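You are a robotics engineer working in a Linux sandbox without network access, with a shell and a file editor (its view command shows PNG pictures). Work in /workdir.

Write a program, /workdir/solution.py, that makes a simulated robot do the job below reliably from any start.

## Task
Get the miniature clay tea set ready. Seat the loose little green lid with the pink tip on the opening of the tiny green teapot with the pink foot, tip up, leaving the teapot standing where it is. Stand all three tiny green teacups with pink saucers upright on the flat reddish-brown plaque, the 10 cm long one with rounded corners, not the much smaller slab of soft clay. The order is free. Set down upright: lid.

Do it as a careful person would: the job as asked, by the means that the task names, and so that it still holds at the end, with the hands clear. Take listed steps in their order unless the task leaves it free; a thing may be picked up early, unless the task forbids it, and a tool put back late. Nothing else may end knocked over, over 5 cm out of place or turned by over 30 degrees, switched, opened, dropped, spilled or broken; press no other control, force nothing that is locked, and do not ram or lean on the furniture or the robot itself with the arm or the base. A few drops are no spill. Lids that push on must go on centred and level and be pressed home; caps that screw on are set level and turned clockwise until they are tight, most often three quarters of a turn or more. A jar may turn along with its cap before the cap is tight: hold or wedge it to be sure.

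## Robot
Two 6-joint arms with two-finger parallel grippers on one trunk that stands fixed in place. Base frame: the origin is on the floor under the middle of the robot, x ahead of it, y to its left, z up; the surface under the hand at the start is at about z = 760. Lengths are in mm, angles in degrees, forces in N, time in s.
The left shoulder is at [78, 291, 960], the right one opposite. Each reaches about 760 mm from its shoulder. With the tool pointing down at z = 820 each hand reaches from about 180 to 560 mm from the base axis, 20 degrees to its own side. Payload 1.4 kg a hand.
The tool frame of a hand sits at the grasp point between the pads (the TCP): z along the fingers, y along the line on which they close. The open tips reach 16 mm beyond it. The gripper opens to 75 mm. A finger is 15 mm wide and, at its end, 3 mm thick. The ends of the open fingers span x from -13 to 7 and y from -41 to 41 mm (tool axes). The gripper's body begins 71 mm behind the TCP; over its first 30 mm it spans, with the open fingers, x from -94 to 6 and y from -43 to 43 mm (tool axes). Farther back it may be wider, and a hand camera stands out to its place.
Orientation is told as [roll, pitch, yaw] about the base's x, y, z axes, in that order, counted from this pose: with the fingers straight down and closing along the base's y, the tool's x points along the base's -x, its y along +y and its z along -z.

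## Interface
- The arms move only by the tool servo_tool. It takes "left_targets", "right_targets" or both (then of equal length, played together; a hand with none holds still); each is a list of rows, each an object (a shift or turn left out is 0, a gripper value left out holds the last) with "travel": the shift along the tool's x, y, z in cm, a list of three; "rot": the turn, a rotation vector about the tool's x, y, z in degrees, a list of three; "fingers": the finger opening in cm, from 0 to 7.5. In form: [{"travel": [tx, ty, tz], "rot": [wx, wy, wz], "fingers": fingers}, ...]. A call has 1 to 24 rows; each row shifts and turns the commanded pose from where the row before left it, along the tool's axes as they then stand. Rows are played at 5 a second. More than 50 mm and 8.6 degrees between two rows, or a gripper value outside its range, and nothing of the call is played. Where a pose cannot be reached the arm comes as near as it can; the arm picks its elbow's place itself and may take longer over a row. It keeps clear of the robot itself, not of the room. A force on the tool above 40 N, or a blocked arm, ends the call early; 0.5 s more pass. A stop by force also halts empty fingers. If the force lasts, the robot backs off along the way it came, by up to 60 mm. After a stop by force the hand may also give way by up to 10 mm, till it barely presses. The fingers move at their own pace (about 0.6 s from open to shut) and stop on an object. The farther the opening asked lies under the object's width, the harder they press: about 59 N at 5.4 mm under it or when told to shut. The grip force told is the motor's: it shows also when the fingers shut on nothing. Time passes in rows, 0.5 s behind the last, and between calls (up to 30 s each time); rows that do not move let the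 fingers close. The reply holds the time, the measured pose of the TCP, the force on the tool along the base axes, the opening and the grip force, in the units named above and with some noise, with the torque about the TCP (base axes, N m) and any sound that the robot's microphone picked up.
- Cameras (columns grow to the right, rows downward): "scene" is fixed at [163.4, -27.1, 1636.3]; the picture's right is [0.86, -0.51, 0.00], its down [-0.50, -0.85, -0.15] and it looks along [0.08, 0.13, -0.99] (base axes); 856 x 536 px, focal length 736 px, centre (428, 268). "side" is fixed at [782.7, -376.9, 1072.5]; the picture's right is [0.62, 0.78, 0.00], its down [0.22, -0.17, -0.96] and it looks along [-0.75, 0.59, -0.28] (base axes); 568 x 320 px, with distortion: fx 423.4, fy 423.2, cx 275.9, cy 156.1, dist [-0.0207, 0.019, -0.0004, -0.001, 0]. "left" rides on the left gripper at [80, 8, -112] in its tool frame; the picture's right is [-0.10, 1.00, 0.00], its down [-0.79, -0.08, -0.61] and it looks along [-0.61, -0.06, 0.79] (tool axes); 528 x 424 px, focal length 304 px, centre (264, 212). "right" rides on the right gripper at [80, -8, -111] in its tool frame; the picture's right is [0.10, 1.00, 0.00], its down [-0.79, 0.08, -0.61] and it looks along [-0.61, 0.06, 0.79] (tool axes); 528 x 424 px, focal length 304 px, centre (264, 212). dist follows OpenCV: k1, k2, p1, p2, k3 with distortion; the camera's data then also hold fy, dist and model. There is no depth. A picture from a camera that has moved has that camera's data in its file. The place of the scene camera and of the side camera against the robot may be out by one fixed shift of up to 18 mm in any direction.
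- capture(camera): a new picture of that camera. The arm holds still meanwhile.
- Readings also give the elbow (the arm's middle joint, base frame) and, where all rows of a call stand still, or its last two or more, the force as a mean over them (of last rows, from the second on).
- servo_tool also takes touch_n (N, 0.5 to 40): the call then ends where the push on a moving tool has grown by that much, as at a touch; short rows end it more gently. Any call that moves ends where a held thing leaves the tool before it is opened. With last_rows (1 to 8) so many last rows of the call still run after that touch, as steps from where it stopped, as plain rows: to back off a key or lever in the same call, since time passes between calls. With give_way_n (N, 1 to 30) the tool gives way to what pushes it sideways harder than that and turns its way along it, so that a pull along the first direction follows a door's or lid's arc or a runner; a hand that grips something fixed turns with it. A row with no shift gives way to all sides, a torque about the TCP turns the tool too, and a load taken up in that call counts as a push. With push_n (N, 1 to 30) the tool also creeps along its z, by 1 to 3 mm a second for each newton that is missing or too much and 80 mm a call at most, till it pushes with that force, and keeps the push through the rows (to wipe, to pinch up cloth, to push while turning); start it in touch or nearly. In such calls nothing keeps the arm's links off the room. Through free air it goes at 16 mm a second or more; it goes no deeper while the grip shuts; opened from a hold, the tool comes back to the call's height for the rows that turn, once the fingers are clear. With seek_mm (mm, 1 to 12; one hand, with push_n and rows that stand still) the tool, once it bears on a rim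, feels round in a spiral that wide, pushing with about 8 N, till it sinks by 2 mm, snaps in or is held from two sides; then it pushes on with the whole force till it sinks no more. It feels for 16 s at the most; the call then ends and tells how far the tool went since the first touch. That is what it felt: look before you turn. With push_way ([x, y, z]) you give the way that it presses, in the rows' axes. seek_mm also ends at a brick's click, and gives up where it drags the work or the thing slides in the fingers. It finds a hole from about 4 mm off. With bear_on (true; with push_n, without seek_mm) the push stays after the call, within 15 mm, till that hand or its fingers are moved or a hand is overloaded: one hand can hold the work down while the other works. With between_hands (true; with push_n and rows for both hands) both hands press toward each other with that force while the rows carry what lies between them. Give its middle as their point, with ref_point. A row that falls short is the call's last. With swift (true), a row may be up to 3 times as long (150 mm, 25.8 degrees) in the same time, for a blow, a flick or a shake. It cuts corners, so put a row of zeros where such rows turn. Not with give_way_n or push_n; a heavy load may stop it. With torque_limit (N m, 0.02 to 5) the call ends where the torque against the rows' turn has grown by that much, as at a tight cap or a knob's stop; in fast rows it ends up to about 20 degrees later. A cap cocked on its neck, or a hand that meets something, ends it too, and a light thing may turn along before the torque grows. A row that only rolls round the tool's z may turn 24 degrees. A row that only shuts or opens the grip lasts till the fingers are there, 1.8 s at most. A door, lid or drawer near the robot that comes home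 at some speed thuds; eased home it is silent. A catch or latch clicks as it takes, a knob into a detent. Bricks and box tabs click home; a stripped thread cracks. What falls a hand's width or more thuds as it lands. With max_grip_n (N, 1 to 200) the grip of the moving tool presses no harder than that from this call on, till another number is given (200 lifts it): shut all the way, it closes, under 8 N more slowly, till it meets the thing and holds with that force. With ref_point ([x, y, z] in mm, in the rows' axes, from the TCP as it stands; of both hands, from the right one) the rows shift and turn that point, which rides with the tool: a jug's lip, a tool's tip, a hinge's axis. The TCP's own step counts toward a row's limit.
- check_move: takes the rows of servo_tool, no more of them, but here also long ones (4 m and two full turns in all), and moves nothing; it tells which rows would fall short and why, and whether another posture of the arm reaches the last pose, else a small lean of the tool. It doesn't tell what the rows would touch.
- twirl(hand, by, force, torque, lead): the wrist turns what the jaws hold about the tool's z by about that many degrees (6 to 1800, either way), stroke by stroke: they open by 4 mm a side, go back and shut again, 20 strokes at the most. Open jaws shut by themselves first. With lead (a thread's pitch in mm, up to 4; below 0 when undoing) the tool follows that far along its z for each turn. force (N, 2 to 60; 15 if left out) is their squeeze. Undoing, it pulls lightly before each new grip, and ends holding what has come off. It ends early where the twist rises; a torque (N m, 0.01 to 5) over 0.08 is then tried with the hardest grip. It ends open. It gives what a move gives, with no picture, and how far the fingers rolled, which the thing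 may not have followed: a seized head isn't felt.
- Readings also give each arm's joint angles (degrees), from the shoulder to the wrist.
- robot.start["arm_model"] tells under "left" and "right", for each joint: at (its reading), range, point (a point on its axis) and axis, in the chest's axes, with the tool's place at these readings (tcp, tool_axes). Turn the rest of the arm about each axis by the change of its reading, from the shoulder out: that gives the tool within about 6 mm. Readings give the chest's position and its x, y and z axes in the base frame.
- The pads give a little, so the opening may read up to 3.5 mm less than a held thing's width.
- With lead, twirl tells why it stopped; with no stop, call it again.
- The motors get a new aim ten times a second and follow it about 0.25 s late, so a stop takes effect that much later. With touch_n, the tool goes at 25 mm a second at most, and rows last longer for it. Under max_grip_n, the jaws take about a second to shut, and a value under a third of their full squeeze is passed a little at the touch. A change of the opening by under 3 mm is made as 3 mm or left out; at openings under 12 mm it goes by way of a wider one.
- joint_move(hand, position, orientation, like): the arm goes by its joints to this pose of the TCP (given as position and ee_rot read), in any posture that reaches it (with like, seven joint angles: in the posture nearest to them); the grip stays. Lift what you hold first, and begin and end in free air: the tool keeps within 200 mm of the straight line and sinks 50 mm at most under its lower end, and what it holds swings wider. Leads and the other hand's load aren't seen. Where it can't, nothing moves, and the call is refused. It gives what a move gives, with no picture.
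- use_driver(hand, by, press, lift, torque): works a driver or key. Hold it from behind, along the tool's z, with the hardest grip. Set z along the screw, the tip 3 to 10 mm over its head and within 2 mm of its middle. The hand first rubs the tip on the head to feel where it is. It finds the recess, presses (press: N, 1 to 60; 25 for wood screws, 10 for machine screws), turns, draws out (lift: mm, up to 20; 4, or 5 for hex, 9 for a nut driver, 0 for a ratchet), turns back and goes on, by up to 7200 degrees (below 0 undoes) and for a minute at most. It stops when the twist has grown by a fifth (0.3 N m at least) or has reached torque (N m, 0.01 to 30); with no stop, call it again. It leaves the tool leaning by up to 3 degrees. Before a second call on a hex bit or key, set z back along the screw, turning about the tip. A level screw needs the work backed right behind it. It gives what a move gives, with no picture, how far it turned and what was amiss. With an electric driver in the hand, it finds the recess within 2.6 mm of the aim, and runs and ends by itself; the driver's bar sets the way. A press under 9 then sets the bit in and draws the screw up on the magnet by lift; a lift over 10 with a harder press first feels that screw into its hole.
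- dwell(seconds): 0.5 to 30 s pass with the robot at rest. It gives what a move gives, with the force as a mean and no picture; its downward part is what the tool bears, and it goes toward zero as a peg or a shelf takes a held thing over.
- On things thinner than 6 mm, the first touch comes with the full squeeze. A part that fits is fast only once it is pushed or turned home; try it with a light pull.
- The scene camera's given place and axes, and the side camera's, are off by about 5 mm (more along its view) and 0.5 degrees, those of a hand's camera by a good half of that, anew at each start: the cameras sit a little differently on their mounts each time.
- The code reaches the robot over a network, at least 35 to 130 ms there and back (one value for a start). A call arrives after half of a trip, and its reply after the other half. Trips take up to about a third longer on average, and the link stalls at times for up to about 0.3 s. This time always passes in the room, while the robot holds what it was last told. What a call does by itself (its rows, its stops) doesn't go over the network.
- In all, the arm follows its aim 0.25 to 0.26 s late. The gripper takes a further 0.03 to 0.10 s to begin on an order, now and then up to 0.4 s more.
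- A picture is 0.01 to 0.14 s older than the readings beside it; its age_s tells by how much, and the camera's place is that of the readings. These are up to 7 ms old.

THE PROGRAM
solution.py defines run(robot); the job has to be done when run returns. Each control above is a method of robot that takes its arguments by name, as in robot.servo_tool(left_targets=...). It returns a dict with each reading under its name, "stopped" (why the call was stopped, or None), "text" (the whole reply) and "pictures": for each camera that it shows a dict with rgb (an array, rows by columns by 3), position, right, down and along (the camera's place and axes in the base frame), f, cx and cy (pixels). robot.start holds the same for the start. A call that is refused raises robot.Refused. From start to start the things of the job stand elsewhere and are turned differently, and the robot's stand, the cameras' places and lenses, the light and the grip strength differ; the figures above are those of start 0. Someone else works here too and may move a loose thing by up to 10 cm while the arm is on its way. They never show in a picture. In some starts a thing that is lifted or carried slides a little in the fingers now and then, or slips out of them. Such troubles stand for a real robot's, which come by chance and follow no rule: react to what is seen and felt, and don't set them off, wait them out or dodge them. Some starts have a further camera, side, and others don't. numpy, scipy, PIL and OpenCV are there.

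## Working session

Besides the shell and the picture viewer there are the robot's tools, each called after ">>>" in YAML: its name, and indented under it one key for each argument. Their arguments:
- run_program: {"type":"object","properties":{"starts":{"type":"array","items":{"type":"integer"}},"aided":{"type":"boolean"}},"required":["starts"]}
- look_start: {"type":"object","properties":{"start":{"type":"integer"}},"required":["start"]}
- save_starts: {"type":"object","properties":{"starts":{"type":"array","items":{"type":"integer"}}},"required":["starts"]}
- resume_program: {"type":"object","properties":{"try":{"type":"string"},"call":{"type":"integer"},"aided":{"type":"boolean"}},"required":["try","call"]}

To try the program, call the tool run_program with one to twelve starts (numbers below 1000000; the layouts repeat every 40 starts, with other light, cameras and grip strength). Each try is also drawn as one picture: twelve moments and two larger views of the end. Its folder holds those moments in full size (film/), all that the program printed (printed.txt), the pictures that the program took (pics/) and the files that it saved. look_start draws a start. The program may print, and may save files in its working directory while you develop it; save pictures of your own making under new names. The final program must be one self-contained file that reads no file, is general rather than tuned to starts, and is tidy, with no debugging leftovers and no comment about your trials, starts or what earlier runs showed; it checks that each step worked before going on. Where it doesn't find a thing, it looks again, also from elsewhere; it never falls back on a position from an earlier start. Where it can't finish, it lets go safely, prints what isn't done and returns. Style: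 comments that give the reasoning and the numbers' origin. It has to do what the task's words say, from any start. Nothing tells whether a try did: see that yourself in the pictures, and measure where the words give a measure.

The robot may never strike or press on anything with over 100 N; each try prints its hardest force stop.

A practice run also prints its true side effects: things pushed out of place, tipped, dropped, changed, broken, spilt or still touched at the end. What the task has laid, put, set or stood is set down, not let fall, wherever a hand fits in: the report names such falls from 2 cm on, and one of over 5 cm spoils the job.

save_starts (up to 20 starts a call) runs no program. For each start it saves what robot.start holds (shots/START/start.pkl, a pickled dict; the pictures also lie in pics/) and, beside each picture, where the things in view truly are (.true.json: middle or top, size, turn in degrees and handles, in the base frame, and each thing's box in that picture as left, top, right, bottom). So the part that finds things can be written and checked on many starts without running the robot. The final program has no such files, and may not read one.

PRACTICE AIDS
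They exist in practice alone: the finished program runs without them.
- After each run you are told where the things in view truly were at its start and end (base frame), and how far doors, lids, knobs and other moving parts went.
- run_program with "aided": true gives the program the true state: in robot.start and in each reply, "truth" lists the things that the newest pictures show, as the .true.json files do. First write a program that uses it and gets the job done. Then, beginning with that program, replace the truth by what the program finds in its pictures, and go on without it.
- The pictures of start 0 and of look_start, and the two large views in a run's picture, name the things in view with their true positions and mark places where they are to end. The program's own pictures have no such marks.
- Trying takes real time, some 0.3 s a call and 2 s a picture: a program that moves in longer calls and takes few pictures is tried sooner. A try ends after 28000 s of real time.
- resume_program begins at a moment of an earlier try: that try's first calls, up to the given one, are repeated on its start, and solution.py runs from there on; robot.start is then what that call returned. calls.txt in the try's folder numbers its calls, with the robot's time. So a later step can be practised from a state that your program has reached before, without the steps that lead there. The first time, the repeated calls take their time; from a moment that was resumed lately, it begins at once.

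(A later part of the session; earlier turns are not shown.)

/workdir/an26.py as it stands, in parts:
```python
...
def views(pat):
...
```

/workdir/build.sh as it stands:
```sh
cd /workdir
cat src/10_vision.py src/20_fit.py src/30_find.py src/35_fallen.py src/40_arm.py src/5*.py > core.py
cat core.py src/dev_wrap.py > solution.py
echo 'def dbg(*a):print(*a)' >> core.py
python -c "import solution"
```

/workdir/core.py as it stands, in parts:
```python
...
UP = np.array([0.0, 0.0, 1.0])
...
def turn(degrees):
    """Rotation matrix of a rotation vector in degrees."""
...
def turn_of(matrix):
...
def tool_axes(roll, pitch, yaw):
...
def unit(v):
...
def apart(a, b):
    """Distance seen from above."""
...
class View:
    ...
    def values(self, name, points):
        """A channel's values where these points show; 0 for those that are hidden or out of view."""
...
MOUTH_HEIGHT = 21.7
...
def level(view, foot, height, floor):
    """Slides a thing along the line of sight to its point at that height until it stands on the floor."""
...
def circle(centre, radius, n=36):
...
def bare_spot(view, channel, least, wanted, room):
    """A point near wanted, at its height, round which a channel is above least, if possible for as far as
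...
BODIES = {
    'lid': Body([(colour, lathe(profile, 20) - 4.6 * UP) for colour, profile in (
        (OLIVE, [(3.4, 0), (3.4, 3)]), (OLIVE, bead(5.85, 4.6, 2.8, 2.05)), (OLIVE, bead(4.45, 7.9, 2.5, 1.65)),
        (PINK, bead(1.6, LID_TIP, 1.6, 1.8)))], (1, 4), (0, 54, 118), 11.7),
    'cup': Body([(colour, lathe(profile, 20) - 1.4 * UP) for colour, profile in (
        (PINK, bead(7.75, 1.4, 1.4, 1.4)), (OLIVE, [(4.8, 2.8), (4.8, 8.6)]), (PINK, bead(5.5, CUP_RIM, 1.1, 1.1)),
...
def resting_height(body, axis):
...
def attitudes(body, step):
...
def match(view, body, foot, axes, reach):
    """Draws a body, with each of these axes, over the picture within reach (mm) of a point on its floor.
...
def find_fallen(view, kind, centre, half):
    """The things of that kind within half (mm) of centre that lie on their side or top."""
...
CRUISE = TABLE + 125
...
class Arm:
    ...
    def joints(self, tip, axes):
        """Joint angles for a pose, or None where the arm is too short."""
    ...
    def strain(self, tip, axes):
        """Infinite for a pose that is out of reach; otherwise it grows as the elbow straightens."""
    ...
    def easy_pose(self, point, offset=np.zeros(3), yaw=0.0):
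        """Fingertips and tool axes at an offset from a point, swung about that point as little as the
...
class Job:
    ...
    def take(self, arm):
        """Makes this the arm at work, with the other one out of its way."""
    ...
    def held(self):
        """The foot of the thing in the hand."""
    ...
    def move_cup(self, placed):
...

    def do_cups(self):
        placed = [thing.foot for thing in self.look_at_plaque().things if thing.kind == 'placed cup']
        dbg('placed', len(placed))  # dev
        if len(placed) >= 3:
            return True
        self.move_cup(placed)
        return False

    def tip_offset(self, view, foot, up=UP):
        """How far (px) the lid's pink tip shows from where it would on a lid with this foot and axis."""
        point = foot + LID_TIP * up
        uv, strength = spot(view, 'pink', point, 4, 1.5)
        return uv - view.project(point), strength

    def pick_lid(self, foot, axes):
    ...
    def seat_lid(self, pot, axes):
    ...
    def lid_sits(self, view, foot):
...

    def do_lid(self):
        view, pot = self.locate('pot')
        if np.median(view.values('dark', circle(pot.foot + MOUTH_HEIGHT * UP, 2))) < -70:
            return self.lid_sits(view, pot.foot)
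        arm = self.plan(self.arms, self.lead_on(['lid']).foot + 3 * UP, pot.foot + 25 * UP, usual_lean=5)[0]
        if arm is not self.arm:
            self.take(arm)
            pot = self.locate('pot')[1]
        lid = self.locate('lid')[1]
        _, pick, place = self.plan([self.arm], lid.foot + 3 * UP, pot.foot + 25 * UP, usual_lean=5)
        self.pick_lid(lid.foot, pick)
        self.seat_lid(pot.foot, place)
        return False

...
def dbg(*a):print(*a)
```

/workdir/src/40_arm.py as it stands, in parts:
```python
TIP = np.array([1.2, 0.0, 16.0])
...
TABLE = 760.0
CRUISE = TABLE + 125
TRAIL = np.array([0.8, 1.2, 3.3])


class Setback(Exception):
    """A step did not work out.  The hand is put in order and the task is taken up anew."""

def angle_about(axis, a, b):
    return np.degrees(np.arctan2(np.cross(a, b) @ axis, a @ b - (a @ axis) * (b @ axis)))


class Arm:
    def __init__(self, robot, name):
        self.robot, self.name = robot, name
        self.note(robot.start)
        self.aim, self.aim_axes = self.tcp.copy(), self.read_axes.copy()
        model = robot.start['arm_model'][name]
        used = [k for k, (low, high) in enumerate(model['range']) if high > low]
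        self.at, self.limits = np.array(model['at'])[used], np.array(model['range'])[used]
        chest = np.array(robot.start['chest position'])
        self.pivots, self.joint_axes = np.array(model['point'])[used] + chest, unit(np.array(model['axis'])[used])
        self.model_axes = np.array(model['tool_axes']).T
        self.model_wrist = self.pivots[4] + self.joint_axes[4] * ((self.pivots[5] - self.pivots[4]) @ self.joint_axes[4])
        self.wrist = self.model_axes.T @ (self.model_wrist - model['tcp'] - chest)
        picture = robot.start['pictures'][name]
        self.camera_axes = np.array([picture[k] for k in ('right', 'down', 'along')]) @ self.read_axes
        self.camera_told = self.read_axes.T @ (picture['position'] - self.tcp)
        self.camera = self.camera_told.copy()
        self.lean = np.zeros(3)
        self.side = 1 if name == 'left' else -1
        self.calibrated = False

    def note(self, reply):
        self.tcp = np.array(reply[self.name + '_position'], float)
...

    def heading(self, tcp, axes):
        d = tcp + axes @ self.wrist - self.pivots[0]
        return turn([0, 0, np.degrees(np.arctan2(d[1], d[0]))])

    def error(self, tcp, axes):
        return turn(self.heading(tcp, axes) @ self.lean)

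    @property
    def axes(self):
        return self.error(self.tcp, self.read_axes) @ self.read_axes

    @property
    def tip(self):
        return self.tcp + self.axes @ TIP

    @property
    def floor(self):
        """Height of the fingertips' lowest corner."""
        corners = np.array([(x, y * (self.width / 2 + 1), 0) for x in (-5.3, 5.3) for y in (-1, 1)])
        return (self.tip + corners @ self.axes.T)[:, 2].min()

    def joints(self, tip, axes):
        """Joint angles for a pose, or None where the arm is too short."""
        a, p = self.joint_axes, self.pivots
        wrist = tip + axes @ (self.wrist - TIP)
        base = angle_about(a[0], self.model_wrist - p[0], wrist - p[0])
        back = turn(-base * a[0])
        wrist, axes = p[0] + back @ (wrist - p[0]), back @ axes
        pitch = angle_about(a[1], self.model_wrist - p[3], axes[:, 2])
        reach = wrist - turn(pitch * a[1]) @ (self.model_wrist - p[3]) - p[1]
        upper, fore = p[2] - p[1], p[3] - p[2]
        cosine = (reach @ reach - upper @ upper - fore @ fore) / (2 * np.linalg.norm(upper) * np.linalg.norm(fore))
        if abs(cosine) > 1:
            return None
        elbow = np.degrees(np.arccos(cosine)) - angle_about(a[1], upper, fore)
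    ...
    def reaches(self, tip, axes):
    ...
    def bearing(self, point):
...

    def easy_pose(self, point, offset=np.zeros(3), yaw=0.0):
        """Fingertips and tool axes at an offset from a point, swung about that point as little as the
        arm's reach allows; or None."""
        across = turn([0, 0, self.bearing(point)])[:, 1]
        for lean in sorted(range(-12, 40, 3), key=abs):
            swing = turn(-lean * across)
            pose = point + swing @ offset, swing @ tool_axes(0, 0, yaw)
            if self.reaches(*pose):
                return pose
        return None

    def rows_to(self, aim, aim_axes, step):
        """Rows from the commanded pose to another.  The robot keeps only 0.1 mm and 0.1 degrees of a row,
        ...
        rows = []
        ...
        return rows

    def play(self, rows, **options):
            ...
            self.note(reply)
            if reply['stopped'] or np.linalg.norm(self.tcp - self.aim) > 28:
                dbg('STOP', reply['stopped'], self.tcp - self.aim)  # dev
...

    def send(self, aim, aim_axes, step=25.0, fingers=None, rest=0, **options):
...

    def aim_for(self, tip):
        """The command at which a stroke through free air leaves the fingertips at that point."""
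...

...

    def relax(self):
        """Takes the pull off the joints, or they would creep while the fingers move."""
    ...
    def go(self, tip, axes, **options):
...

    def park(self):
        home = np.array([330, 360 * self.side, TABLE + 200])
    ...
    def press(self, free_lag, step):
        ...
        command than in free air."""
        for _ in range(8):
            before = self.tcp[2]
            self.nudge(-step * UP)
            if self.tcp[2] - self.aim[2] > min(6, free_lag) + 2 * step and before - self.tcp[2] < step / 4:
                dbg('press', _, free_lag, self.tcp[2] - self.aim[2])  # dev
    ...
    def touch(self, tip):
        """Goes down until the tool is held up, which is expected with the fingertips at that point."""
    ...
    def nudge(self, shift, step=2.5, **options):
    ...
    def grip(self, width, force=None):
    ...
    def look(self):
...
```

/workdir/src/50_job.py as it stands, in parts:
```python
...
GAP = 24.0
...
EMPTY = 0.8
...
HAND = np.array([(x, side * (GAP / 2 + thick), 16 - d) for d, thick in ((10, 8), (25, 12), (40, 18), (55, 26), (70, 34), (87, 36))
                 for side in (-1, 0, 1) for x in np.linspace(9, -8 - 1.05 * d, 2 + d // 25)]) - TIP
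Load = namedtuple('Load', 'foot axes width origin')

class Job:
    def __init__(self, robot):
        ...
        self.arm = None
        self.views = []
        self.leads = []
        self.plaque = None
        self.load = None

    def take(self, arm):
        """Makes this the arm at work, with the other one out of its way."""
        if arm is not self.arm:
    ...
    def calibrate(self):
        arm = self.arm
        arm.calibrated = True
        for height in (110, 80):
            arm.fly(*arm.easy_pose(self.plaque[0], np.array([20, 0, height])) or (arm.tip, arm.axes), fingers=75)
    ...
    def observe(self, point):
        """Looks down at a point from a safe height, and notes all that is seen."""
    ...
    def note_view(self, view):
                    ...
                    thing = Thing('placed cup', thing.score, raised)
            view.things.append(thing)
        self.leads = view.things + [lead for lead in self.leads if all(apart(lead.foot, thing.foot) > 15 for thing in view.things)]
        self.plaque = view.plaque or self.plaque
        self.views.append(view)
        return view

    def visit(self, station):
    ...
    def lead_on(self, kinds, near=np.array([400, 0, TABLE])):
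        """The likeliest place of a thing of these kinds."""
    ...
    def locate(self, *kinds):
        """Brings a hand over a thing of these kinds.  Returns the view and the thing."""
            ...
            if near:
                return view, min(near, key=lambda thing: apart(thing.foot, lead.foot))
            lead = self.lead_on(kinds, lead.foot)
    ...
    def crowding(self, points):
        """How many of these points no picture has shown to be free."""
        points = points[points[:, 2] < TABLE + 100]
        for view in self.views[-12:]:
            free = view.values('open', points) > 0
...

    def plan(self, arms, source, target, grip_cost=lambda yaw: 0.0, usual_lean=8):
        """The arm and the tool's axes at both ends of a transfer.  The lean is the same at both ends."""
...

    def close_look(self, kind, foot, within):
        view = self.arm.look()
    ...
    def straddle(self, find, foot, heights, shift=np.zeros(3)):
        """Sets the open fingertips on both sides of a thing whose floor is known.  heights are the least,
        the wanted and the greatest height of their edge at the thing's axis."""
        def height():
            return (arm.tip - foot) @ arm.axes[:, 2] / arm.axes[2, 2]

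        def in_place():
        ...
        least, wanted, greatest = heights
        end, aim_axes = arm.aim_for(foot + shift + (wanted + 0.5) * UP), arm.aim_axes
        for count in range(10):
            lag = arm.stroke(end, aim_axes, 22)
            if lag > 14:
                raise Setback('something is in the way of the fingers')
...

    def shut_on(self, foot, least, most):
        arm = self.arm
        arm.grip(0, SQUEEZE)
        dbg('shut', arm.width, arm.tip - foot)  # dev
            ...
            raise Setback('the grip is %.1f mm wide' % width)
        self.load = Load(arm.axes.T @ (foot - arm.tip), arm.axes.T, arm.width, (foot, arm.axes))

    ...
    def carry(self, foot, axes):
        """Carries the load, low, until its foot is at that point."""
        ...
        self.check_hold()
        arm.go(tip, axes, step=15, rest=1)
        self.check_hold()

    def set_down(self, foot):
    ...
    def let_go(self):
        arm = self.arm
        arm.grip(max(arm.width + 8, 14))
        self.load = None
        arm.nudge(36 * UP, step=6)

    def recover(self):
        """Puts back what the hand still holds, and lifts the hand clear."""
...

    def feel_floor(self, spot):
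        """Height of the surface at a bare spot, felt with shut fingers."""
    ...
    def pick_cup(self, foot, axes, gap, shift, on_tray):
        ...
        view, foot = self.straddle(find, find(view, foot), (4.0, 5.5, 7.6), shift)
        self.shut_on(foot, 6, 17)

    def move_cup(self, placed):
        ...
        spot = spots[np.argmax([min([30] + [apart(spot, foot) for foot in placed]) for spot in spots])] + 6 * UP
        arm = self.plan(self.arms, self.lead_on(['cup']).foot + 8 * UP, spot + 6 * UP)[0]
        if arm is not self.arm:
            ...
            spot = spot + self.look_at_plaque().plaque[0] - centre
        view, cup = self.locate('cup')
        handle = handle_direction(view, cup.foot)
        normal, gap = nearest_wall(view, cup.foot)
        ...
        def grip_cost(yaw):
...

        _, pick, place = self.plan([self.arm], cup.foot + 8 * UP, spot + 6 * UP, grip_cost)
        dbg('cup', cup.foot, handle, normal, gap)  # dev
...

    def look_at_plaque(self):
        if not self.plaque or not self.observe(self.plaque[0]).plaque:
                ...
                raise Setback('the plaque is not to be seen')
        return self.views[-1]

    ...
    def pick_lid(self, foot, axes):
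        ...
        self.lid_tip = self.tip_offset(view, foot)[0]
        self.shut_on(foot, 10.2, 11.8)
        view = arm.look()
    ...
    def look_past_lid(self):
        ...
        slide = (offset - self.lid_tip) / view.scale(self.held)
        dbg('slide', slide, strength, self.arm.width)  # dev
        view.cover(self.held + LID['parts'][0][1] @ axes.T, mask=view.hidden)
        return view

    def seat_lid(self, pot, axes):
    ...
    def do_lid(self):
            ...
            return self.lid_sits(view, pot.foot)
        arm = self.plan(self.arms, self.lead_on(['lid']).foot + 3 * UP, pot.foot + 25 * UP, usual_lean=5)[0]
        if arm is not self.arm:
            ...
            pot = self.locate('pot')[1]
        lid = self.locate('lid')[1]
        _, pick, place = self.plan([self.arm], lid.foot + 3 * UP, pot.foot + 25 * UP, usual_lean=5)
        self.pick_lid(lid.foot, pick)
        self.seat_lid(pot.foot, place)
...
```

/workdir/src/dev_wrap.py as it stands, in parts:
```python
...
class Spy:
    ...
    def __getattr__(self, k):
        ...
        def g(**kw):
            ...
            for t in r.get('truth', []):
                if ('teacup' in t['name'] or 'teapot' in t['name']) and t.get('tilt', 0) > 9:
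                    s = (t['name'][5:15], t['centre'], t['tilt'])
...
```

>>> run_program:
  starts: [70,59]
  aided: true

```text
start 70: the program ran to its end; ended at 194 s after 77 calls; force stops 0; side effects: none; picture: runs/028_start70/film.png
truly, at the start (base frame, mm): clay teapot lid middle [359.0, 229.0, 766.0], turned 172.0 degrees; clay teapot middle [583.0, 299.0, 771.0], turned 159.0 degrees; clay teacup with pressed-on saucer middle [512.0, -68.0, 770.0], turned -70.0 degrees; clay base plaque top [380.0, 100.0, 766.0], turned -90.0 degrees; clay teacup with pressed-on saucer middle [515.0, -36.0, 769.0], turned -128.0 degrees; clay teacup with pressed-on saucer middle [558.0, -13.0, 765.0], turned -98.0 degrees; clay base plaque middle [380.0, 100.0, 763.0], turned -90.0 degrees; orange clay figurine middle [512.0, 117.0, 779.0], turned -90.0 degrees; small wooden tray middle [515.0, -35.0, 764.0], turned -90.0 degrees; clay ox middle [540.0, 123.0, 787.0], turned -90.0 degrees; clay plate middle [507.0, -168.0, 769.0], turned -90.0 degrees; clay watermelon half middle [583.0, 124.0, 800.0], turned -90.0 degrees; clay plate middle [507.0, -202.0, 769.0], turned -90.0 degrees; clay watermelon half middle [580.0, 114.0, 800.0], turned -90.0 degrees; clay watermelon middle [584.0, 102.0, 804.0], turned -90.0 degrees; clay cooking stove middle [543.0, -162.0, 774.0], turned -82.0 degrees
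truly, at the end (base frame, mm): clay teapot lid middle [359.0, 229.0, 766.0], turned 172.0 degrees; clay teapot middle [583.0, 299.0, 771.0], turned 159.0 degrees; clay teacup with pressed-on saucer middle [512.0, -68.0, 770.0], turned -70.0 degrees; clay base plaque top [380.0, 100.0, 766.0], turned -90.0 degrees; clay teacup with pressed-on saucer middle [515.0, -36.0, 769.0], turned -128.0 degrees; clay teacup with pressed-on saucer middle [558.0, -13.0, 765.0], turned -98.0 degrees; blue clay figurine middle [635.0, 284.0, 782.0], turned -90.0 degrees; clay doll middle [644.0, 267.0, 784.0], turned -90.0 degrees; pink clay figurine middle [662.0, 350.0, 783.0], turned -90.0 degrees; clay rose middle [681.0, 317.0, 776.0], turned -90.0 degrees; yellow clay bench middle [693.0, 309.0, 783.0], turned -90.0 degrees; clay log house middle [654.0, 199.0, 797.0], turned -90.0 degrees; clay house door middle [650.0, 197.0, 773.0], turned to 38.0 degrees (shut 0.0, open 100.0); clay watermelon half middle [583.0, 124.0, 800.0], turned -90.0 degrees; clay orange middle [609.0, 122.0, 803.0], turned -90.0 degrees; clay strawberry middle [598.0, 121.0, 801.0], turned -90.0 degrees
truly, parts that move: banding wheel plate turns from 0 (shut) to 360 (open) degrees: -0 at the start, -0 to -0 on the way, -0 at the end; clay house door turns from 0 (shut) to 100 (open) degrees: 38 at the start, 38 to 38 on the way, 38 at the end
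[584. 297.] | 0: [-0.1  1.5  1. ] [1.19 0.57 3.26] | -9: [2.  1.3 7.8] [0.66 0.45 1.08] | 9: [-0.8  1.3 -1.6] [0.89 0.3  1.39] | -16: [1.5 1.5 7.2] [0.86 0.47 1.  ]
ly
    self.go(tip, axes, step=35 if tip[2] > CRUISE - 30 else 20, rest=1, **options)
    ~~~~~~~^^^^^^^^^^^^^^^^^^^^^^^^^^^^^^^^^^^^^^^^^^^^^^^^^^^^^^^^^^^^^^^^^^^^^^^
  File "solution.py", line 652, in go
    return self.send(tcp, self.error(tcp, axes).T @ axes, **options)
           ~~~~~~~~~^^^^^^^^^^^^^^^^^^^^^^^^^^^^^^^^^^^^^^^^^^^^^^^^
  File "solution.py", line 629, in send
    return self.play(rows, **options)
           ~~~~~~~~~^^^^^^^^^^^^^^^^^
  File "solution.py", line 622, in play
    raise Setback(reply['stopped'] or 'the arm fell short')
<run_path>.Setback: the arm fell short

0 pictures;

start 59: the program ran to its end; ended at 753 s after 298 calls; force stops 0; side effects: none; picture: runs/028_start59/film.png
truly, at the start (base frame, mm): clay teapot lid middle [225.0, 222.0, 766.0], turned 145.0 degrees; clay teapot middle [384.0, 306.0, 771.0], turned -138.0 degrees; clay teacup with pressed-on saucer middle [430.0, -79.0, 770.0], turned -154.0 degrees; clay base plaque top [280.0, 100.0, 766.0], turned -90.0 degrees; clay teacup with pressed-on saucer middle [415.0, -36.0, 769.0], turned -128.0 degrees; clay teacup with pressed-on saucer middle [391.0, 9.0, 769.0], turned 154.0 degrees; orange clay figurine middle [412.0, 117.0, 779.0], turned -90.0 degrees; clay base plaque middle [280.0, 100.0, 763.0], turned -90.0 degrees; clay ox middle [440.0, 123.0, 787.0], turned -90.0 degrees; small wooden tray middle [415.0, -35.0, 764.0], turned -90.0 degrees; clay watermelon half middle [483.0, 124.0, 800.0], turned -90.0 degrees; clay plate middle [407.0, -168.0, 769.0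], turned -90.0 degrees; clay watermelon half middle [480.0, 114.0, 800.0], turned -90.0 degrees; clay watermelon middle [484.0, 102.0, 804.0], turned -90.0 degrees; clay strawberry middle [498.0, 121.0, 801.0], turned -90.0 degrees; blue clay figurine middle [535.0, 284.0, 782.0], turned -90.0 degrees
truly, at the end (base frame, mm): clay teapot lid middle [225.0, 222.0, 766.0], turned 145.0 degrees; clay teapot middle [384.0, 306.0, 771.0], turned -138.0 degrees; clay teacup with pressed-on saucer middle [430.0, -79.0, 770.0], turned -154.0 degrees; clay base plaque top [280.0, 100.0, 766.0], turned -90.0 degrees; clay teacup with pressed-on saucer middle [415.0, -36.0, 769.0], turned -128.0 degrees; clay teacup with pressed-on saucer middle [391.0, 9.0, 769.0], turned 154.0 degrees; clay base plaque middle [280.0, 100.0, 763.0], turned -90.0 degrees; orange clay figurine middle [412.0, 117.0, 779.0], turned -90.0 degrees; clay ox middle [440.0, 123.0, 787.0], turned -90.0 degrees; clay watermelon half middle [483.0, 124.0, 800.0], turned -90.0 degrees; clay plum middle [409.0, -310.0, 773.0], turned -40.0 degrees; clay watermelon half middle [480.0, 114.0, 800.0], turned -90.0 degrees; clay lemon middle [409.0, -276.0, 773.0], turned -90.0 degrees; blue clay figurine middle [535.0, 284.0, 782.0], turned -90.0 degrees; clay watermelon middle [484.0, 102.0, 804.0], turned -90.0 degrees; clay strawberry middle [498.0, 121.0, 801.0], turned -90.0 degrees
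truly, parts that move: banding wheel plate turns from 0 (shut) to 360 (open) degrees: -0 at the start, -0 to -0 on the way, -0 at the end; clay house door turns from 0 (shut) to 100 (open) degrees: 38 at the start, 38 to 38 on the way, 38 at the end; fern frond turns from 0 (shut) to 30 (open) degrees: -0 at the start, -0.3 to -0 on the way, -0.3 at the end; fern frond turns from 0 (shut) to 30 (open) degrees: -0 at the start, -0 to -0 on the way, -0 at the end; fern frond turns from 0 (shut) to 30 (open) degrees: 0 at the start, 0 to 0 on the way, 0 at the end
[584. 297.] | 0: [0.6 2.6 2.8] [1.03 0.61 3.27] | -9: [1.8 1.9 7.1] [0.37 0.28 0.55] | 9: [-0.6  2.3 -1.2] [0.57 0.67 1.33] | -16: [1.4 1.4 7. ] [0.6  0.43 0.87]
[563. 159.] | 0: [0.6 1.4 2.7] [1.02 0.44 3.47] | -9: [1.7 1.  7.3] [0.65 0.54 0.95] | 9: [-0.   1.   0.1] [0.68 0.35 1.55] | -16: [1.5 0.8 6.6] [0.72 0.25 1.1 ]
[480. 240.] | 0: [2.2 0.4 5.7] [0.41 0.22 0.52] | -9: [2.3 0.7 6. ] [0.37 0.32 0.64] | 9: [1.4 0.7 4.3] [0.69 0.23 0.99] | -16: [2.4 0.8 6.3] [0.23 0.28 0.31]
[300. 250.] | 0: [2.1 1.8 2.9] [0.33 0.41 0.42] | -9: [2.  1.1 2.9] [0.46 0.24 0.37] | 9: [2.  0.7 2.9] [0.31 0.33 0.37] | -16: [2.2 0.9 3. ] [0.53 0.24 0.58]
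0 pictures;
```

```bash
cd /workdir && cat runs/028_start70/dbg.txt; tail -4 runs/028_start70/calls.txt; grep -B3 -A3 "STOP None" runs/021_start70/dbg.txt | cut -c1-120; python - <<'E'
from core import *
import pickle
np.set_printoptions(precision=1,suppress=True)
class R: start=pickle.load(open('shots/30/start.pkl','rb'))
a=Arm(R,'left');print(a.limits)
tip=np.array([563,159,836.]);ax=tool_axes(0,4,105)
print(a.joints(tip,ax),a.strain(tip,ax))
for p,y in(([584,297,CRUISE],-7),([563,159,CRUISE],105)):
    h=a.easy_pose(np.array(p,float),yaw=y);print(h[1][:,2],a.joints(*h))
E
```

```text
  0   194 STOP None [ 18.05 131.66  50.09]
74 190.2 s servo_tool
75 191.2 s servo_tool
76 192.4 s servo_tool
77 193.5 s servo_tool
 56   334 plan 1 -1 7.25 20 82.50 52.50
 56   334 cup [515.35 -66.   760.  ] 290.00 [-0.08 -1.   -0.  ] -22.86
 57   337 SETBACK the cup is no longer there
 57   342 STOP None [ 108.28 -153.74    8.82]
 57   342 SETBACK the arm fell short
 57   344 STOP None [  88.93 -127.06   10.4 ]
 57   344 SETBACK the arm fell short
 58   346 placed 1
 58   346 plan 2 -1 5.21 20 30.00 52.50
[[-148.  173.]
 [ -88.  118.]
 [   2.  175.]
 [ -88.   88.]
 [   2.  178.]
 [-118.  118.]]
[  9.9  57.   50.2  71.1  86.4 115. ] inf
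[ 0.3 -0.  -1. ] [ 0.9 65.3 21.5 78.2 90.2 -6.1]Traceback (most recent call last):
  File "<stdin>", line 9, in <module>
TypeError: 'NoneType' object is not subscriptable
```

```bash
cd /workdir && cat > solution.py <<'E'
def run(robot):
    print(robot.start['text'][:900], robot.start['stopped'])
    print(robot.servo_tool(left_targets=[{},{},{}])['text'][:400])
E
```

```text
(no output)
```

>>> resume_program:
  try: "028_start70"
  call: 77

```text
start 70: the program ran to its end; ended at 195 s after 1 calls; force stops 0; side effects: none; picture: runs/029_start70/film.png
truly, at the start (base frame, mm): clay teapot lid middle [359.0, 229.0, 766.0], turned 172.0 degrees; clay teapot middle [583.0, 299.0, 771.0], turned 159.0 degrees; clay teacup with pressed-on saucer middle [512.0, -68.0, 770.0], turned -70.0 degrees; clay base plaque top [380.0, 100.0, 766.0], turned -90.0 degrees; clay teacup with pressed-on saucer middle [515.0, -36.0, 769.0], turned -128.0 degrees; clay teacup with pressed-on saucer middle [558.0, -13.0, 765.0], turned -98.0 degrees; clay base plaque middle [380.0, 100.0, 763.0], turned -90.0 degrees; orange clay figurine middle [512.0, 117.0, 779.0], turned -90.0 degrees; small wooden tray middle [515.0, -35.0, 764.0], turned -90.0 degrees; clay ox middle [540.0, 123.0, 787.0], turned -90.0 degrees; clay plate middle [507.0, -168.0, 769.0], turned -90.0 degrees; clay watermelon half middle [583.0, 124.0, 800.0], turned -90.0 degrees; clay plate middle [507.0, -202.0, 769.0], turned -90.0 degrees; clay watermelon half middle [580.0, 114.0, 800.0], turned -90.0 degrees; clay watermelon middle [584.0, 102.0, 804.0], turned -90.0 degrees; clay cooking stove middle [543.0, -162.0, 774.0], turned -82.0 degrees
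truly, at the end (base frame, mm): clay teapot lid middle [359.0, 229.0, 766.0], turned 172.0 degrees; clay teapot middle [583.0, 299.0, 771.0], turned 159.0 degrees; clay teacup with pressed-on saucer middle [512.0, -68.0, 770.0], turned -70.0 degrees; clay base plaque top [380.0, 100.0, 766.0], turned -90.0 degrees; clay teacup with pressed-on saucer middle [515.0, -36.0, 769.0], turned -128.0 degrees; clay teacup with pressed-on saucer middle [558.0, -13.0, 765.0], turned -98.0 degrees; blue clay figurine middle [635.0, 284.0, 782.0], turned -90.0 degrees; clay doll middle [644.0, 267.0, 784.0], turned -90.0 degrees; pink clay figurine middle [662.0, 350.0, 783.0], turned -90.0 degrees; clay rose middle [681.0, 317.0, 776.0], turned -90.0 degrees; yellow clay bench middle [693.0, 309.0, 783.0], turned -90.0 degrees; clay log house middle [654.0, 199.0, 797.0], turned -90.0 degrees; clay house door middle [650.0, 197.0, 773.0], turned to 38.0 degrees (shut 0.0, open 100.0); clay watermelon half middle [583.0, 124.0, 800.0], turned -90.0 degrees; clay orange middle [609.0, 122.0, 803.0], turned -90.0 degrees; clay strawberry middle [598.0, 121.0, 801.0], turned -90.0 degrees
truly, parts that move: banding wheel plate turns from 0 (shut) to 360 (open) degrees: -0 at the start, -0 to -0 on the way, -0 at the end; clay house door turns from 0 (shut) to 100 (open) degrees: 38 at the start, 38 to 38 on the way, 38 at the end
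time_s: 193.5
left_position: [580.3, 292.8, 901.9]
left_ee_rot: [0.2, -14.8, -0.5]
left_wrist_force: [-4.4, 0.2, 1.0]
left_ft_torque: [-0.02, -0.06, -0.01]
left_width: 9.2
left_grip_force: 0.1
left_joint angles: [0.9, 67.6, 0.0, 16.5, 81.1, 90.3, 0.3]
left_elbow: [323.9, 296.0, 1061.1]
left hand out of reach, approached as far as the arm can: row 2 (row 2: the arm can't take that pose from this posture; short by 9.0 mm and 7.0 degrees)
right_position: [328.8, -359.6, 977.6]
right_ee_rot: [-0.3, -0.3, -0.1]
right_wrist_force: [0.2, 0.6, 0.8]
right_ft_torque: [-0.03, 0.0, -0.04]
right_width: 75.0
right_grip_force: 0.1
right_joint angles: [-10.6, 9.8, 0.0, 94.4, 75.5, 90.3, -10.5]
right_elbow: [124.0, -312.1, 1220.0]
left joints allow a turn about the tool's z of: [10.0, -10.0]
chest position: [0.1, -0.1, 960.0]
chest axes: [[1.0, 0.0, 0.0], [0.0, 1.0, 0.0], [0.0, 0.0, 1.0]] None
time_s: 194.7
left_position: [580.3, 292.8, 902.2]
left_ee_rot: [0.2, -14.9, -0.6]
left_wrist_force: [-1.1, 0.7, -0.1]
left_mean force: [-2.07, 0.28, 0.7]
left_ft_torque: [0.0, -0.04, -0.01]
left_width: 9.2
left_grip_force: 0.2
left_joint angles: [0.9, 67.6, 0.0, 16.3, 81.2, 90.3, 0.3]
left_elbow: [324.0, 296.0, 1059.9]
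right_position: [328.8, -359.6, 977.6]
right_ee_rot: [-0.3, -0.3, -0.1]
right_
```

```bash
cd /workdir && python - <<'E'
p='src/40_arm.py';s=open(p).read()
def cut(s,a,b,new):
    i=s.index(a);j=s.index(b,i);return s[:i]+new+s[j:]
s=s.replace("TRAIL = np.array([0.8, 1.2, 3.3])\n","DETOURS = np.r_[np.zeros((1, 3)), circle(0, 35, 8), circle(0, 70, 8)]\n")
s=cut(s,"    def easy_pose(","    def rows_to(",'''    def easy_pose(self, point, offset=np.zeros(3), yaw=0.0):
        """Fingertips and tool axes at an offset from a point, swung about that point as far as it
        eases the arm's reach; or None."""
        across = turn([0, 0, self.bearing(point)])[:, 1]
        poses = {lean: (point + turn(-lean * across) @ offset, turn(-lean * across) @ tool_axes(0, 0, yaw))
                 for lean in range(-12, 40, 3)}
        cost, lean = min((self.strain(*pose) + (lean / 8) ** 2, lean) for lean, pose in poses.items())
        return poses[lean] if cost < np.inf else None

''')
s=s.replace("if reply['stopped'] or np.linalg.norm(self.tcp - self.aim) > 28:","if reply['stopped'] or 'out of reach' in reply['text'] or np.linalg.norm(self.tcp - self.aim) > 28:")
s=cut(s,"    def aim_for(","    def relax(",'''    @property
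    def trail(self):
        """Where the tool ends after a stroke through free air, from its command."""
        return self.heading(self.tcp, self.read_axes) @ [1.0, 1.2, 0.0135 * apart(self.tcp, self.pivots[0])]

    def aim_for(self, tip):
        """The command at which a stroke through free air leaves the fingertips at that point."""
        return self.tcp + tip - self.tip - self.trail

    def stroke(self, end, aim_axes, height):
        """Comes down to the commanded point end from that much above it, always the same way.
        Returns how far above the command the tool has stayed."""
        top = end + height * UP
        rows = self.rows_to(np.r_[self.aim[:2], top[2]], self.aim_axes, 40)
        for point, pace in ((top + self.heading(self.tcp, self.read_axes) @ [-9, 7, 0], 8), (top, 3), (end, 2.5)):
            rows += self.rows_to(point, aim_axes, pace)
        self.play(rows)
        return self.tcp[2] - self.aim[2]

''')
s=cut(s,"    def go(","    def park(",'''    def go(self, tip, axes, step, crowding=lambda tips: 0, **options):
        """Goes to a pose: straight, or by a detour where that keeps within reach or away from things."""
        def poses(detour):
            return [(start + share * (tip - start) + (1 - abs(2 * share - 1)) * detour, start_axes @ turn(share * spin))
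                    for share in np.arange(1, 12) / 12]

        def cost(detour):
            way = poses(detour)
            return sum(min(self.strain(*pose), 40) // 16 for pose in way) * 5 + crowding(way) + np.linalg.norm(detour) / 10

        start, start_axes = self.tip, self.axes
        spin = turn_of(start_axes.T @ axes)
        detour = min(DETOURS, key=cost) if apart(start, tip) > 40 and cost(DETOURS[0]) > 3 else DETOURS[0]
        if detour.any():
            dbg('detour', detour, cost(DETOURS[0]), cost(detour))  # dev
        for tip, axes in [poses(detour)[5]] * int(detour.any()) + [(tip, axes)]:
            tcp = tip - axes @ TIP
            self.send(tcp, self.error(tcp, axes).T @ axes, step, **options)

    def fly(self, tip, axes, **options):
        """Goes to a pose; to a distant one by way of the cruising height."""
        if apart(tip, self.tip) > 30:
            for point, pose in ((self.tip, self.axes), (tip, axes)):
                if point[2] < CRUISE - 30:
                    high = self.easy_pose(np.r_[point[:2], CRUISE], yaw=yaw_of(pose))
                    self.go(*high or (point + 30 * UP, pose), 35, **options)
        self.go(tip, axes, 35 if tip[2] > CRUISE - 30 else 20, rest=1, **options)

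''')
s=s.replace("min(6, free_lag) + 2 * step","free_lag + 2 * step")
s=s.replace('''        for _ in range(8):
            before = self.tcp[2]''','''        free_lag = np.clip(free_lag, self.trail[2] - 1.5, self.trail[2] + 1.5)
        for _ in range(10):
            before = self.tcp[2]''')
s=s.replace('''def angle_about(''','''def yaw_of(axes):
    return np.degrees(np.arctan2(-axes[0, 1], axes[1, 1]))


def angle_about(''')
open(p,'w').write(s)

p='src/50_job.py';s=open(p).read()
s=s.replace("        self.load = None\n\n    def take","        self.load = None\n        self.handled = []\n\n    def take")
s=s.replace('''            view.things.append(thing)
        self.leads''','''            view.things.append(thing)
        view.things += self.fallen_things(view, centre)
        self.leads''')
s=s.replace('''        self.views.append(view)
        return view
''','''        self.arm.views.append(view)
        return view

    def fallen_things(self, view, centre):
        """Toppled things look much like other bits of clay, so only those count that lie where one has
        been handled, or near there on a spot that was bare before.  The nearer, the likelier."""
        things = []
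        for kind in {kind for kind, _ in self.handled}:
            for thing in find_fallen(view, kind, centre, 220):
                away = min(apart(thing.foot, point) for other, point in self.handled if other == kind)
                if all(apart(thing.foot, other.foot) > 12 for other in view.things):
                    if away < 20 or away < 200 and self.crowding(circle(thing.foot, 4)) < 18:
                        things.append(thing._replace(score=0.8 * thing.score - away / 100))
        return things
''')
s=s.replace("        self.views = []\n","")
s=s.replace("for view in self.views[-12:]:","for view in self.arm.views:").replace("return self.views[-1]","return self.arm.views[-1]")
s=s.replace("return view, min(near, key=lambda thing: apart(thing.foot, lead.foot))","return view, max(near, key=lambda thing: thing.score - apart(thing.foot, lead.foot) / 50)")
s=cut(s,"    def plan(","    def close_look(",'''    def pose_cost(self, arm, tip, axes):
        """What speaks against working in a pose: a twisted wrist, a straight elbow, things in the hand's way."""
        if not arm.reaches(tip + 35 * UP, axes):
            return np.inf
        return ((yaw_of(axes) - arm.bearing(tip)) / 60) ** 2 + arm.strain(tip, axes)

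    def best_yaw(self, arm, tip, lean, extra=lambda yaw: 0.0):
        """Cost and yaw of the best pose with that lean."""
        return min((self.pose_cost(arm, tip, tool_axes(0, -lean, yaw)) + extra(yaw), yaw) for yaw in np.arange(-105, 106, 7.5))

    def plan(self, source, target, usual_lean, grip_cost=lambda yaw: 0.0):
        pass

''')
s=cut(s,"    def pose_cost(","    def close_look(",'''    def pose_cost(self, arm, tip, lean, yaw, careful=True):
        """What speaks against working in a pose: a twisted wrist, a straight elbow, things in the hand's way."""
        axes = tool_axes(0, -lean, yaw)
        cost = arm.strain(tip, axes) + ((yaw - arm.bearing(tip)) / 60) ** 2
        if cost == np.inf or not arm.reaches(tip + 35 * UP, axes):
            return np.inf
        return cost + (0.3 * self.crowding(tip + HAND @ axes.T) if careful else 0)

    def choose_arm(self, source, target):
        """The arm that does a transfer with more ease; a change of arms costs a little."""
        def cost(arm):
            ends = min(sum(min(self.pose_cost(arm, tip, lean, yaw, False) for yaw in YAWS[::4]) for tip in (source, target))
                       + ((lean - 4) / 7) ** 2 for lean in LEANS)
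            return ends + sum((arm.bearing(tip) / 70) ** 4 for tip in (source, target)) + (arm is not self.arm)

        return min(self.arms, key=cost)

    def plan(self, source, target, usual_lean, grip_cost=lambda yaw: 0.0):
        """The tool's axes at both ends of a transfer.  The lean is the same at both ends."""
        options = []
        for lean in LEANS:
            a, first = min((self.pose_cost(self.arm, source, lean, yaw) + grip_cost(yaw), yaw) for yaw in YAWS)
            b, second = min((self.pose_cost(self.arm, target, lean, yaw), yaw) for yaw in YAWS)
            options.append((a + b + ((lean - 4) / usual_lean) ** 2, lean, first, second))
        cost, lean, first, second = min(options)
        dbg('plan', self.arm.name, cost, lean, first, second)  # dev
        if cost == np.inf:
            raise Setback('out of reach')
        return tool_axes(0, -lean, first), tool_axes(0, -lean, second)

''')
s=s.replace("Load = namedtuple","LEANS = (-8, -4, 0, 4, 8, 12, 16, 20, 25, 30)\nYAWS = np.arange(-105, 106, 7.5)\nLoad = namedtuple")
s=s.replace("arm = self.plan(self.arms, self.lead_on(['cup']).foot + 8 * UP, spot + 6 * UP)[0]","arm = self.choose_arm(self.lead_on(CUPS).foot + 8 * UP, spot + 6 * UP)")
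s=s.replace('''        view, cup = self.locate('cup')
''','''        view, cup = self.locate(*CUPS)
        if cup.kind != 'cup':
            return self.set_upright('cup', cup.foot)
''')
s=s.replace("_, pick, place = self.plan([self.arm], cup.foot + 8 * UP, spot + 6 * UP, grip_cost)","pick, place = self.plan(cup.foot + 8 * UP, spot + 6 * UP, 8, grip_cost)")
s=s.replace("arm = self.plan(self.arms, self.lead_on(['lid']).foot + 3 * UP, pot.foot + 25 * UP, usual_lean=5)[0]","arm = self.choose_arm(self.lead_on(LIDS).foot + 3 * UP, pot.foot + 25 * UP)")
s=s.replace('''        lid = self.locate('lid')[1]
        _, pick, place = self.plan([self.arm], lid.foot + 3 * UP, pot.foot + 25 * UP, usual_lean=5)
''','''        lid = self.locate(*LIDS)[1]
        if lid.kind != 'lid':
            return self.set_upright('lid', lid.foot)
        pick, place = self.plan(lid.foot + 3 * UP, pot.foot + 25 * UP, 5)
''')
s=s.replace("LEANS = (","LIDS, CUPS = ('lid', 'fallen lid'), ('cup', 'fallen cup')\nLEANS = (")
s=s.replace('''        def height():
            return (arm.tip - foot) @ arm.axes[:, 2] / arm.axes[2, 2]
''','''        def height(tip):
            return (tip - foot) @ arm.axes[:, 2] / arm.axes[2, 2]
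''').replace("height()","height(arm.tip)").replace("arm.aim_for(foot + shift + (wanted + 0.5) * UP)","arm.aim_for(foot + shift + (wanted + 0.5 - height(foot + shift)) * UP)")
s=s.replace("if lag > 14:","if lag > arm.trail[2] + 10:")
s=s.replace('''    def shut_on(self, foot, least, most):
        arm = self.arm
''','''    def shut_on(self, kind, foot, least, most):
        arm = self.arm
''').replace("self.shut_on(foot, 6, 17)","self.shut_on('cup', foot, 6, 17)").replace("self.shut_on(foot, 10.2, 11.8)","self.shut_on('lid', foot, 10.2, 11.8)")
s=s.replace("Load(arm.axes.T @ (foot - arm.tip)","Load(kind, arm.axes.T @ (foot - arm.tip)").replace("'foot axes width origin'","'kind foot axes width origin'")
s=s.replace("        arm.go(tip, axes, step=15, rest=1)\n","""        arm.go(tip, axes, 15, lambda way: self.crowding(np.concatenate([point + circle(-4 * UP, 14, 6) for point, _ in way])), rest=1)
""")
s=s.replace('''        arm.grip(max(arm.width + 8, 14))
        self.load = None
''','''        arm.grip(max(arm.width + 10, 16))
        self.forget_load()
''')
s=cut(s,"    def recover(","    def feel_floor(",'''    def forget_load(self):
        """Notes where the load has left the hand, in case it has toppled there."""
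        point, self.load = self.load and (self.load.kind, self.held), None
        if point:
            self.handled.append(point)

    def recover(self):
        """Puts back what the hand still holds, or looks where it has gone, and lifts the hand clear."""
        arm = self.arm
        arm.relax()
        if self.load and arm.width > EMPTY:
            foot, axes = self.load.origin
            self.carry(foot + 34 * UP, axes)
            self.set_down(foot)
        elif arm.tip[2] < TABLE + 60:
            self.forget_load()
            arm.nudge(35 * UP, step=8, fingers=max(arm.width, GAP))
            self.observe(arm.tip)

''')
s=s.replace('''        arm = self.arm
        arm.fly(foot + 55 * UP, axes, fingers=0)''','''        arm = self.arm
        self.handled.append(('cup', foot))
        arm.fly(foot + 55 * UP, axes, fingers=0)''')
s=s.replace('''        arm = self.arm
        arm.fly(foot + 42 * UP, axes, fingers=GAP)''','''        arm = self.arm
        self.handled.append(('lid', foot))
        arm.fly(foot + 42 * UP, axes, fingers=GAP)''')
s=s.replace('''        dbg('slide', slide, strength, self.arm.width)  # dev
''','''        dbg('slide', slide, strength, self.arm.width)  # dev
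        if np.linalg.norm(slide) > 1.2:
            raise Setback('the lid has slid in the fingers')
''')
s=s.replace("    def look_at_plaque(",'''    def plan_turn(self, centre, axis, spot):
        """The tool's axes for gripping a toppled thing across its widest disc, and for setting it down
        turned towards upright."""
        arm, tilt = self.arm, np.degrees(np.arccos(axis[2]))
        azimuth = np.degrees(np.arctan2(axis[1], axis[0]))
        ways = [(azimuth, -1), (azimuth + 180, 1)] if tilt < 170 else [(yaw, sign) for yaw in YAWS[::2] for sign in (-1, 1)]
        options = []
        for sign in (-1, 1):
            for first in (32, 27, 18, 9, 0):
                second = max(first - tilt, -32)
                a, start = min((self.pose_cost(arm, centre, sign * first, (yaw + 180) % 360 - 180), yaw) for yaw, way in ways if way == sign)
                b, end = min((self.pose_cost(arm, spot, sign * second, yaw) + min(9, self.pose_cost(arm, spot, sign * 32, yaw)) / 2, yaw) for yaw in YAWS)
                cost = a + b + 2 * sign + 0.5 * (tilt - first + second) + (first ** 2 + second ** 2) / 400
                options.append((cost, sign * first, start, sign * second, end))
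        cost, first, start, second, end = min(options)
        dbg('turn', tilt, azimuth, cost, first, start, second, end)  # dev
        if cost == np.inf:
            raise Setback('the toppled thing lies out of reach')
        return tool_axes(0, -first, start), tool_axes(0, -second, end)

    def set_upright(self, kind, foot):
        """Turns a toppled thing towards upright, by as much as the hand can lean to both sides, and sets
        it on the bare table.  From a tilt of under 45 degrees it settles on its base; from more, it
        comes to rest in the next posture, and is taken again."""
        def find(view, foot, reach=5):
            scores, feet = match(view, body, foot, [axis], reach)
            dbg('match', scores[0], feet[0] - foot)  # dev
            if scores[0] < 0.15:
                raise Setback('the toppled %s has moved' % kind)
            return feet[0]

        arm, body = self.arm, BODIES[kind]
        self.leads = [lead for lead in self.leads if apart(lead.foot, foot) > 15]
        self.handled.append((kind, foot))
        easy = foot + np.clip(380 - apart(foot, arm.pivots[0]), -40, 40) * turn([0, 0, arm.bearing(foot)])[:, 0]
        spot = bare_spot(arm.views[-1], 'plain', 0.6, easy, 30)
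        if spot is None:
            raise Setback('there is no bare spot near the toppled %s' % kind)
        axes, scores = attitudes(body, 10), 0
        for yaw in (-70, 0, 70):
            pose = arm.easy_pose(foot, 55 * UP, np.clip(arm.bearing(foot) + yaw, -100, 100))
            if pose:
                arm.fly(*pose, fingers=body.width + 13)
                scores = scores + match(arm.look(), body, foot, axes, 14)[0]
        axis = axes[np.argmax(scores)]
        if axis[2] == 1:
            raise Setback('the %s is not toppled' % kind)
        height = resting_height(body, axis)
        pick, place = self.plan_turn(foot + height * UP, axis, spot + 6 * UP)
        arm.fly(foot + 45 * UP, pick)
        foot = find(arm.look(), foot, 22)
        arm.nudge(foot + 27 * UP - arm.tip, step=5)
        foot = find(arm.look(), foot, 12)
        arm.touch(foot + 7 * UP)
        view = arm.look()
        foot = find(view, level(view, foot, 6, arm.floor), 8)
        _, foot = self.straddle(find, foot, (height - 5, height - 2.4, height - 1.2), 2.5 * pick[:, 2] * [1, 1, 0])
        self.shut_on(kind, foot + height * UP, 0.55 * body.width, body.width + 4)
        self.carry(spot + 28 * UP, place)
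        self.set_down(spot + 7 * UP)
        self.observe(spot)

    def look_at_plaque(''')
s=s.replace("        self.calibrated = False","XX")
open(p,'w').write(s)
p='src/40_arm.py';s=open(p).read()
s=s.replace("        self.calibrated = False\n","        self.calibrated = False\n        self.views = []\n")
open(p,'w').write(s)
E
sed -n '/def persist/,$p' src/50_job.py | head -5; grep -n "\.go(\|self.views" src/[45]*.py
```

```text
    def persist(self, task, tries):
        """Repeats a task until it tells that it is done."""
        for _ in range(tries):
            try:
                if task():
src/40_arm.py:49:        self.views = []
src/40_arm.py:200:                    self.go(*high or (point + 30 * UP, pose), 35, **options)
src/40_arm.py:201:        self.go(tip, axes, 35 if tip[2] > CRUISE - 30 else 20, rest=1, **options)
src/50_job.py:251:        arm.go(tip, axes, 15, lambda way: self.crowding(np.concatenate([point + circle(-4 * UP, 14, 6) for point, _ in way])), rest=1)
```

```bash
cd /workdir && python - <<'E'
p='src/50_job.py';s=open(p).read()
def cut(s,a,b,new):
    i=s.index(a);j=s.index(b,i) if b else len(s);return s[:i]+new+s[j:]
s=cut(s,"    def do_cups(","    def tip_offset(",'''    def cups_left(self):
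        """What is still to do about the cups, or None."""
        placed = [thing.foot for thing in self.look_at_plaque().things if thing.kind == 'placed cup']
        dbg('placed', len(placed))  # dev
        return None if len(placed) >= 3 else lambda: self.move_cup(placed)

''')
s=cut(s,"    def do_lid(",None,'''    def move_lid(self, pot):
        arm = self.choose_arm(self.lead_on(LIDS).foot + 3 * UP, pot + 25 * UP)
        if arm is not self.arm:
            self.take(arm)
            pot = self.locate('pot')[1].foot
        lid = self.locate(*LIDS)[1]
        if lid.kind != 'lid':
            return self.set_upright('lid', lid.foot)
        pick, place = self.plan(lid.foot + 3 * UP, pot + 25 * UP, 5)
        self.pick_lid(lid.foot, pick)
        self.seat_lid(pot, place)

    def free_lid(self, pot):
        raise Setback('the lid is cocked')

    def lid_left(self):
        """What is still to do about the lid, or None."""
        view, pot = self.locate('pot')
        if np.median(view.values('dark', circle(pot.foot + MOUTH_HEIGHT * UP, 2))) > -70:
            return lambda: self.move_lid(pot.foot)
        return None if self.lid_sits(view, pot.foot) else lambda: self.free_lid(pot.foot)

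    def attempt(self, step):
        """Takes a step and gives its result.  After a setback it puts the hand in order and gives False."""
        for action in (step, self.recover, self.recover, self.give_up):
            try:
                result = action()
                return result if action is step else False
            except (Setback, self.robot.Refused) as setback:
                dbg('SETBACK', setback)  # dev
        return False

    def give_up(self):
        """Sets the load down right under the hand."""
        if self.load:
            self.set_down(np.r_[self.held[:2], TABLE + 10])

    def persist(self, work_left, tries):
        """Looks what is left of a task and does that, until nothing is left.  Tells whether it got there."""
        for tried in range(tries + 1):
            work = self.attempt(work_left)
            if work is None:
                return True
            if work and tried < tries:
                self.attempt(work)
        return False


def run(robot):
    job = Job(robot)
    job.attempt(job.survey)
    for _ in range(2):
        lid, cups = job.persist(job.lid_left, 7), job.persist(job.cups_left, 12)
    for arm in job.arms:
        job.attempt(arm.park)
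    print('lid', lid, 'cups', cups)
''')
open(p,'w').write(s)
E
cat > src/dev_slip.py <<'E'


_carry, DROPS = Job.carry, {'lid': 1, 'cup': 2}
def carry(self, foot, axes):
    arm, kind = self.arm, self.load.kind
    if DROPS[kind] and sys._getframe(1).f_code.co_name in ('seat_lid', 'move_cup'):
        DROPS[kind] -= 1
        rng = np.random.default_rng(int(arm.tcp[0] * 10)); start = self.held; share = rng.uniform(0.15, 0.85)
        mid = np.r_[(start + share * (foot - start))[:2], foot[2]]
        pose = arm.axes @ turn(share * turn_of(arm.axes.T @ axes))
        _carry(self, mid, pose)
        pose = pose @ turn([0, -25 * (kind == 'cup'), 0])
        if arm.reaches(arm.tip, pose): arm.go(arm.tip, pose, 20)
        rows = arm.rows_to(arm.aim + 30 * unit((foot - start) * [1, 1, 0]), arm.aim_axes, 15); rows[0]['fingers'] = 2.4
        arm.play(rows + [{}]); arm.grip(0); dbg('DROP', kind)
        raise Setback('dropped on purpose')
    _carry(self, foot, axes)
Job.carry = carry
E
sed -i "s/t.get('tilt', 0) > 9:/t.get('tilt', 0) > 9 and k == 'capture':/" src/dev_wrap.py
sh build.sh; cat core.py src/dev_wrap.py src/dev_slip.py > solution.py; python -c "import solution"
```

```text
(no output)
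```

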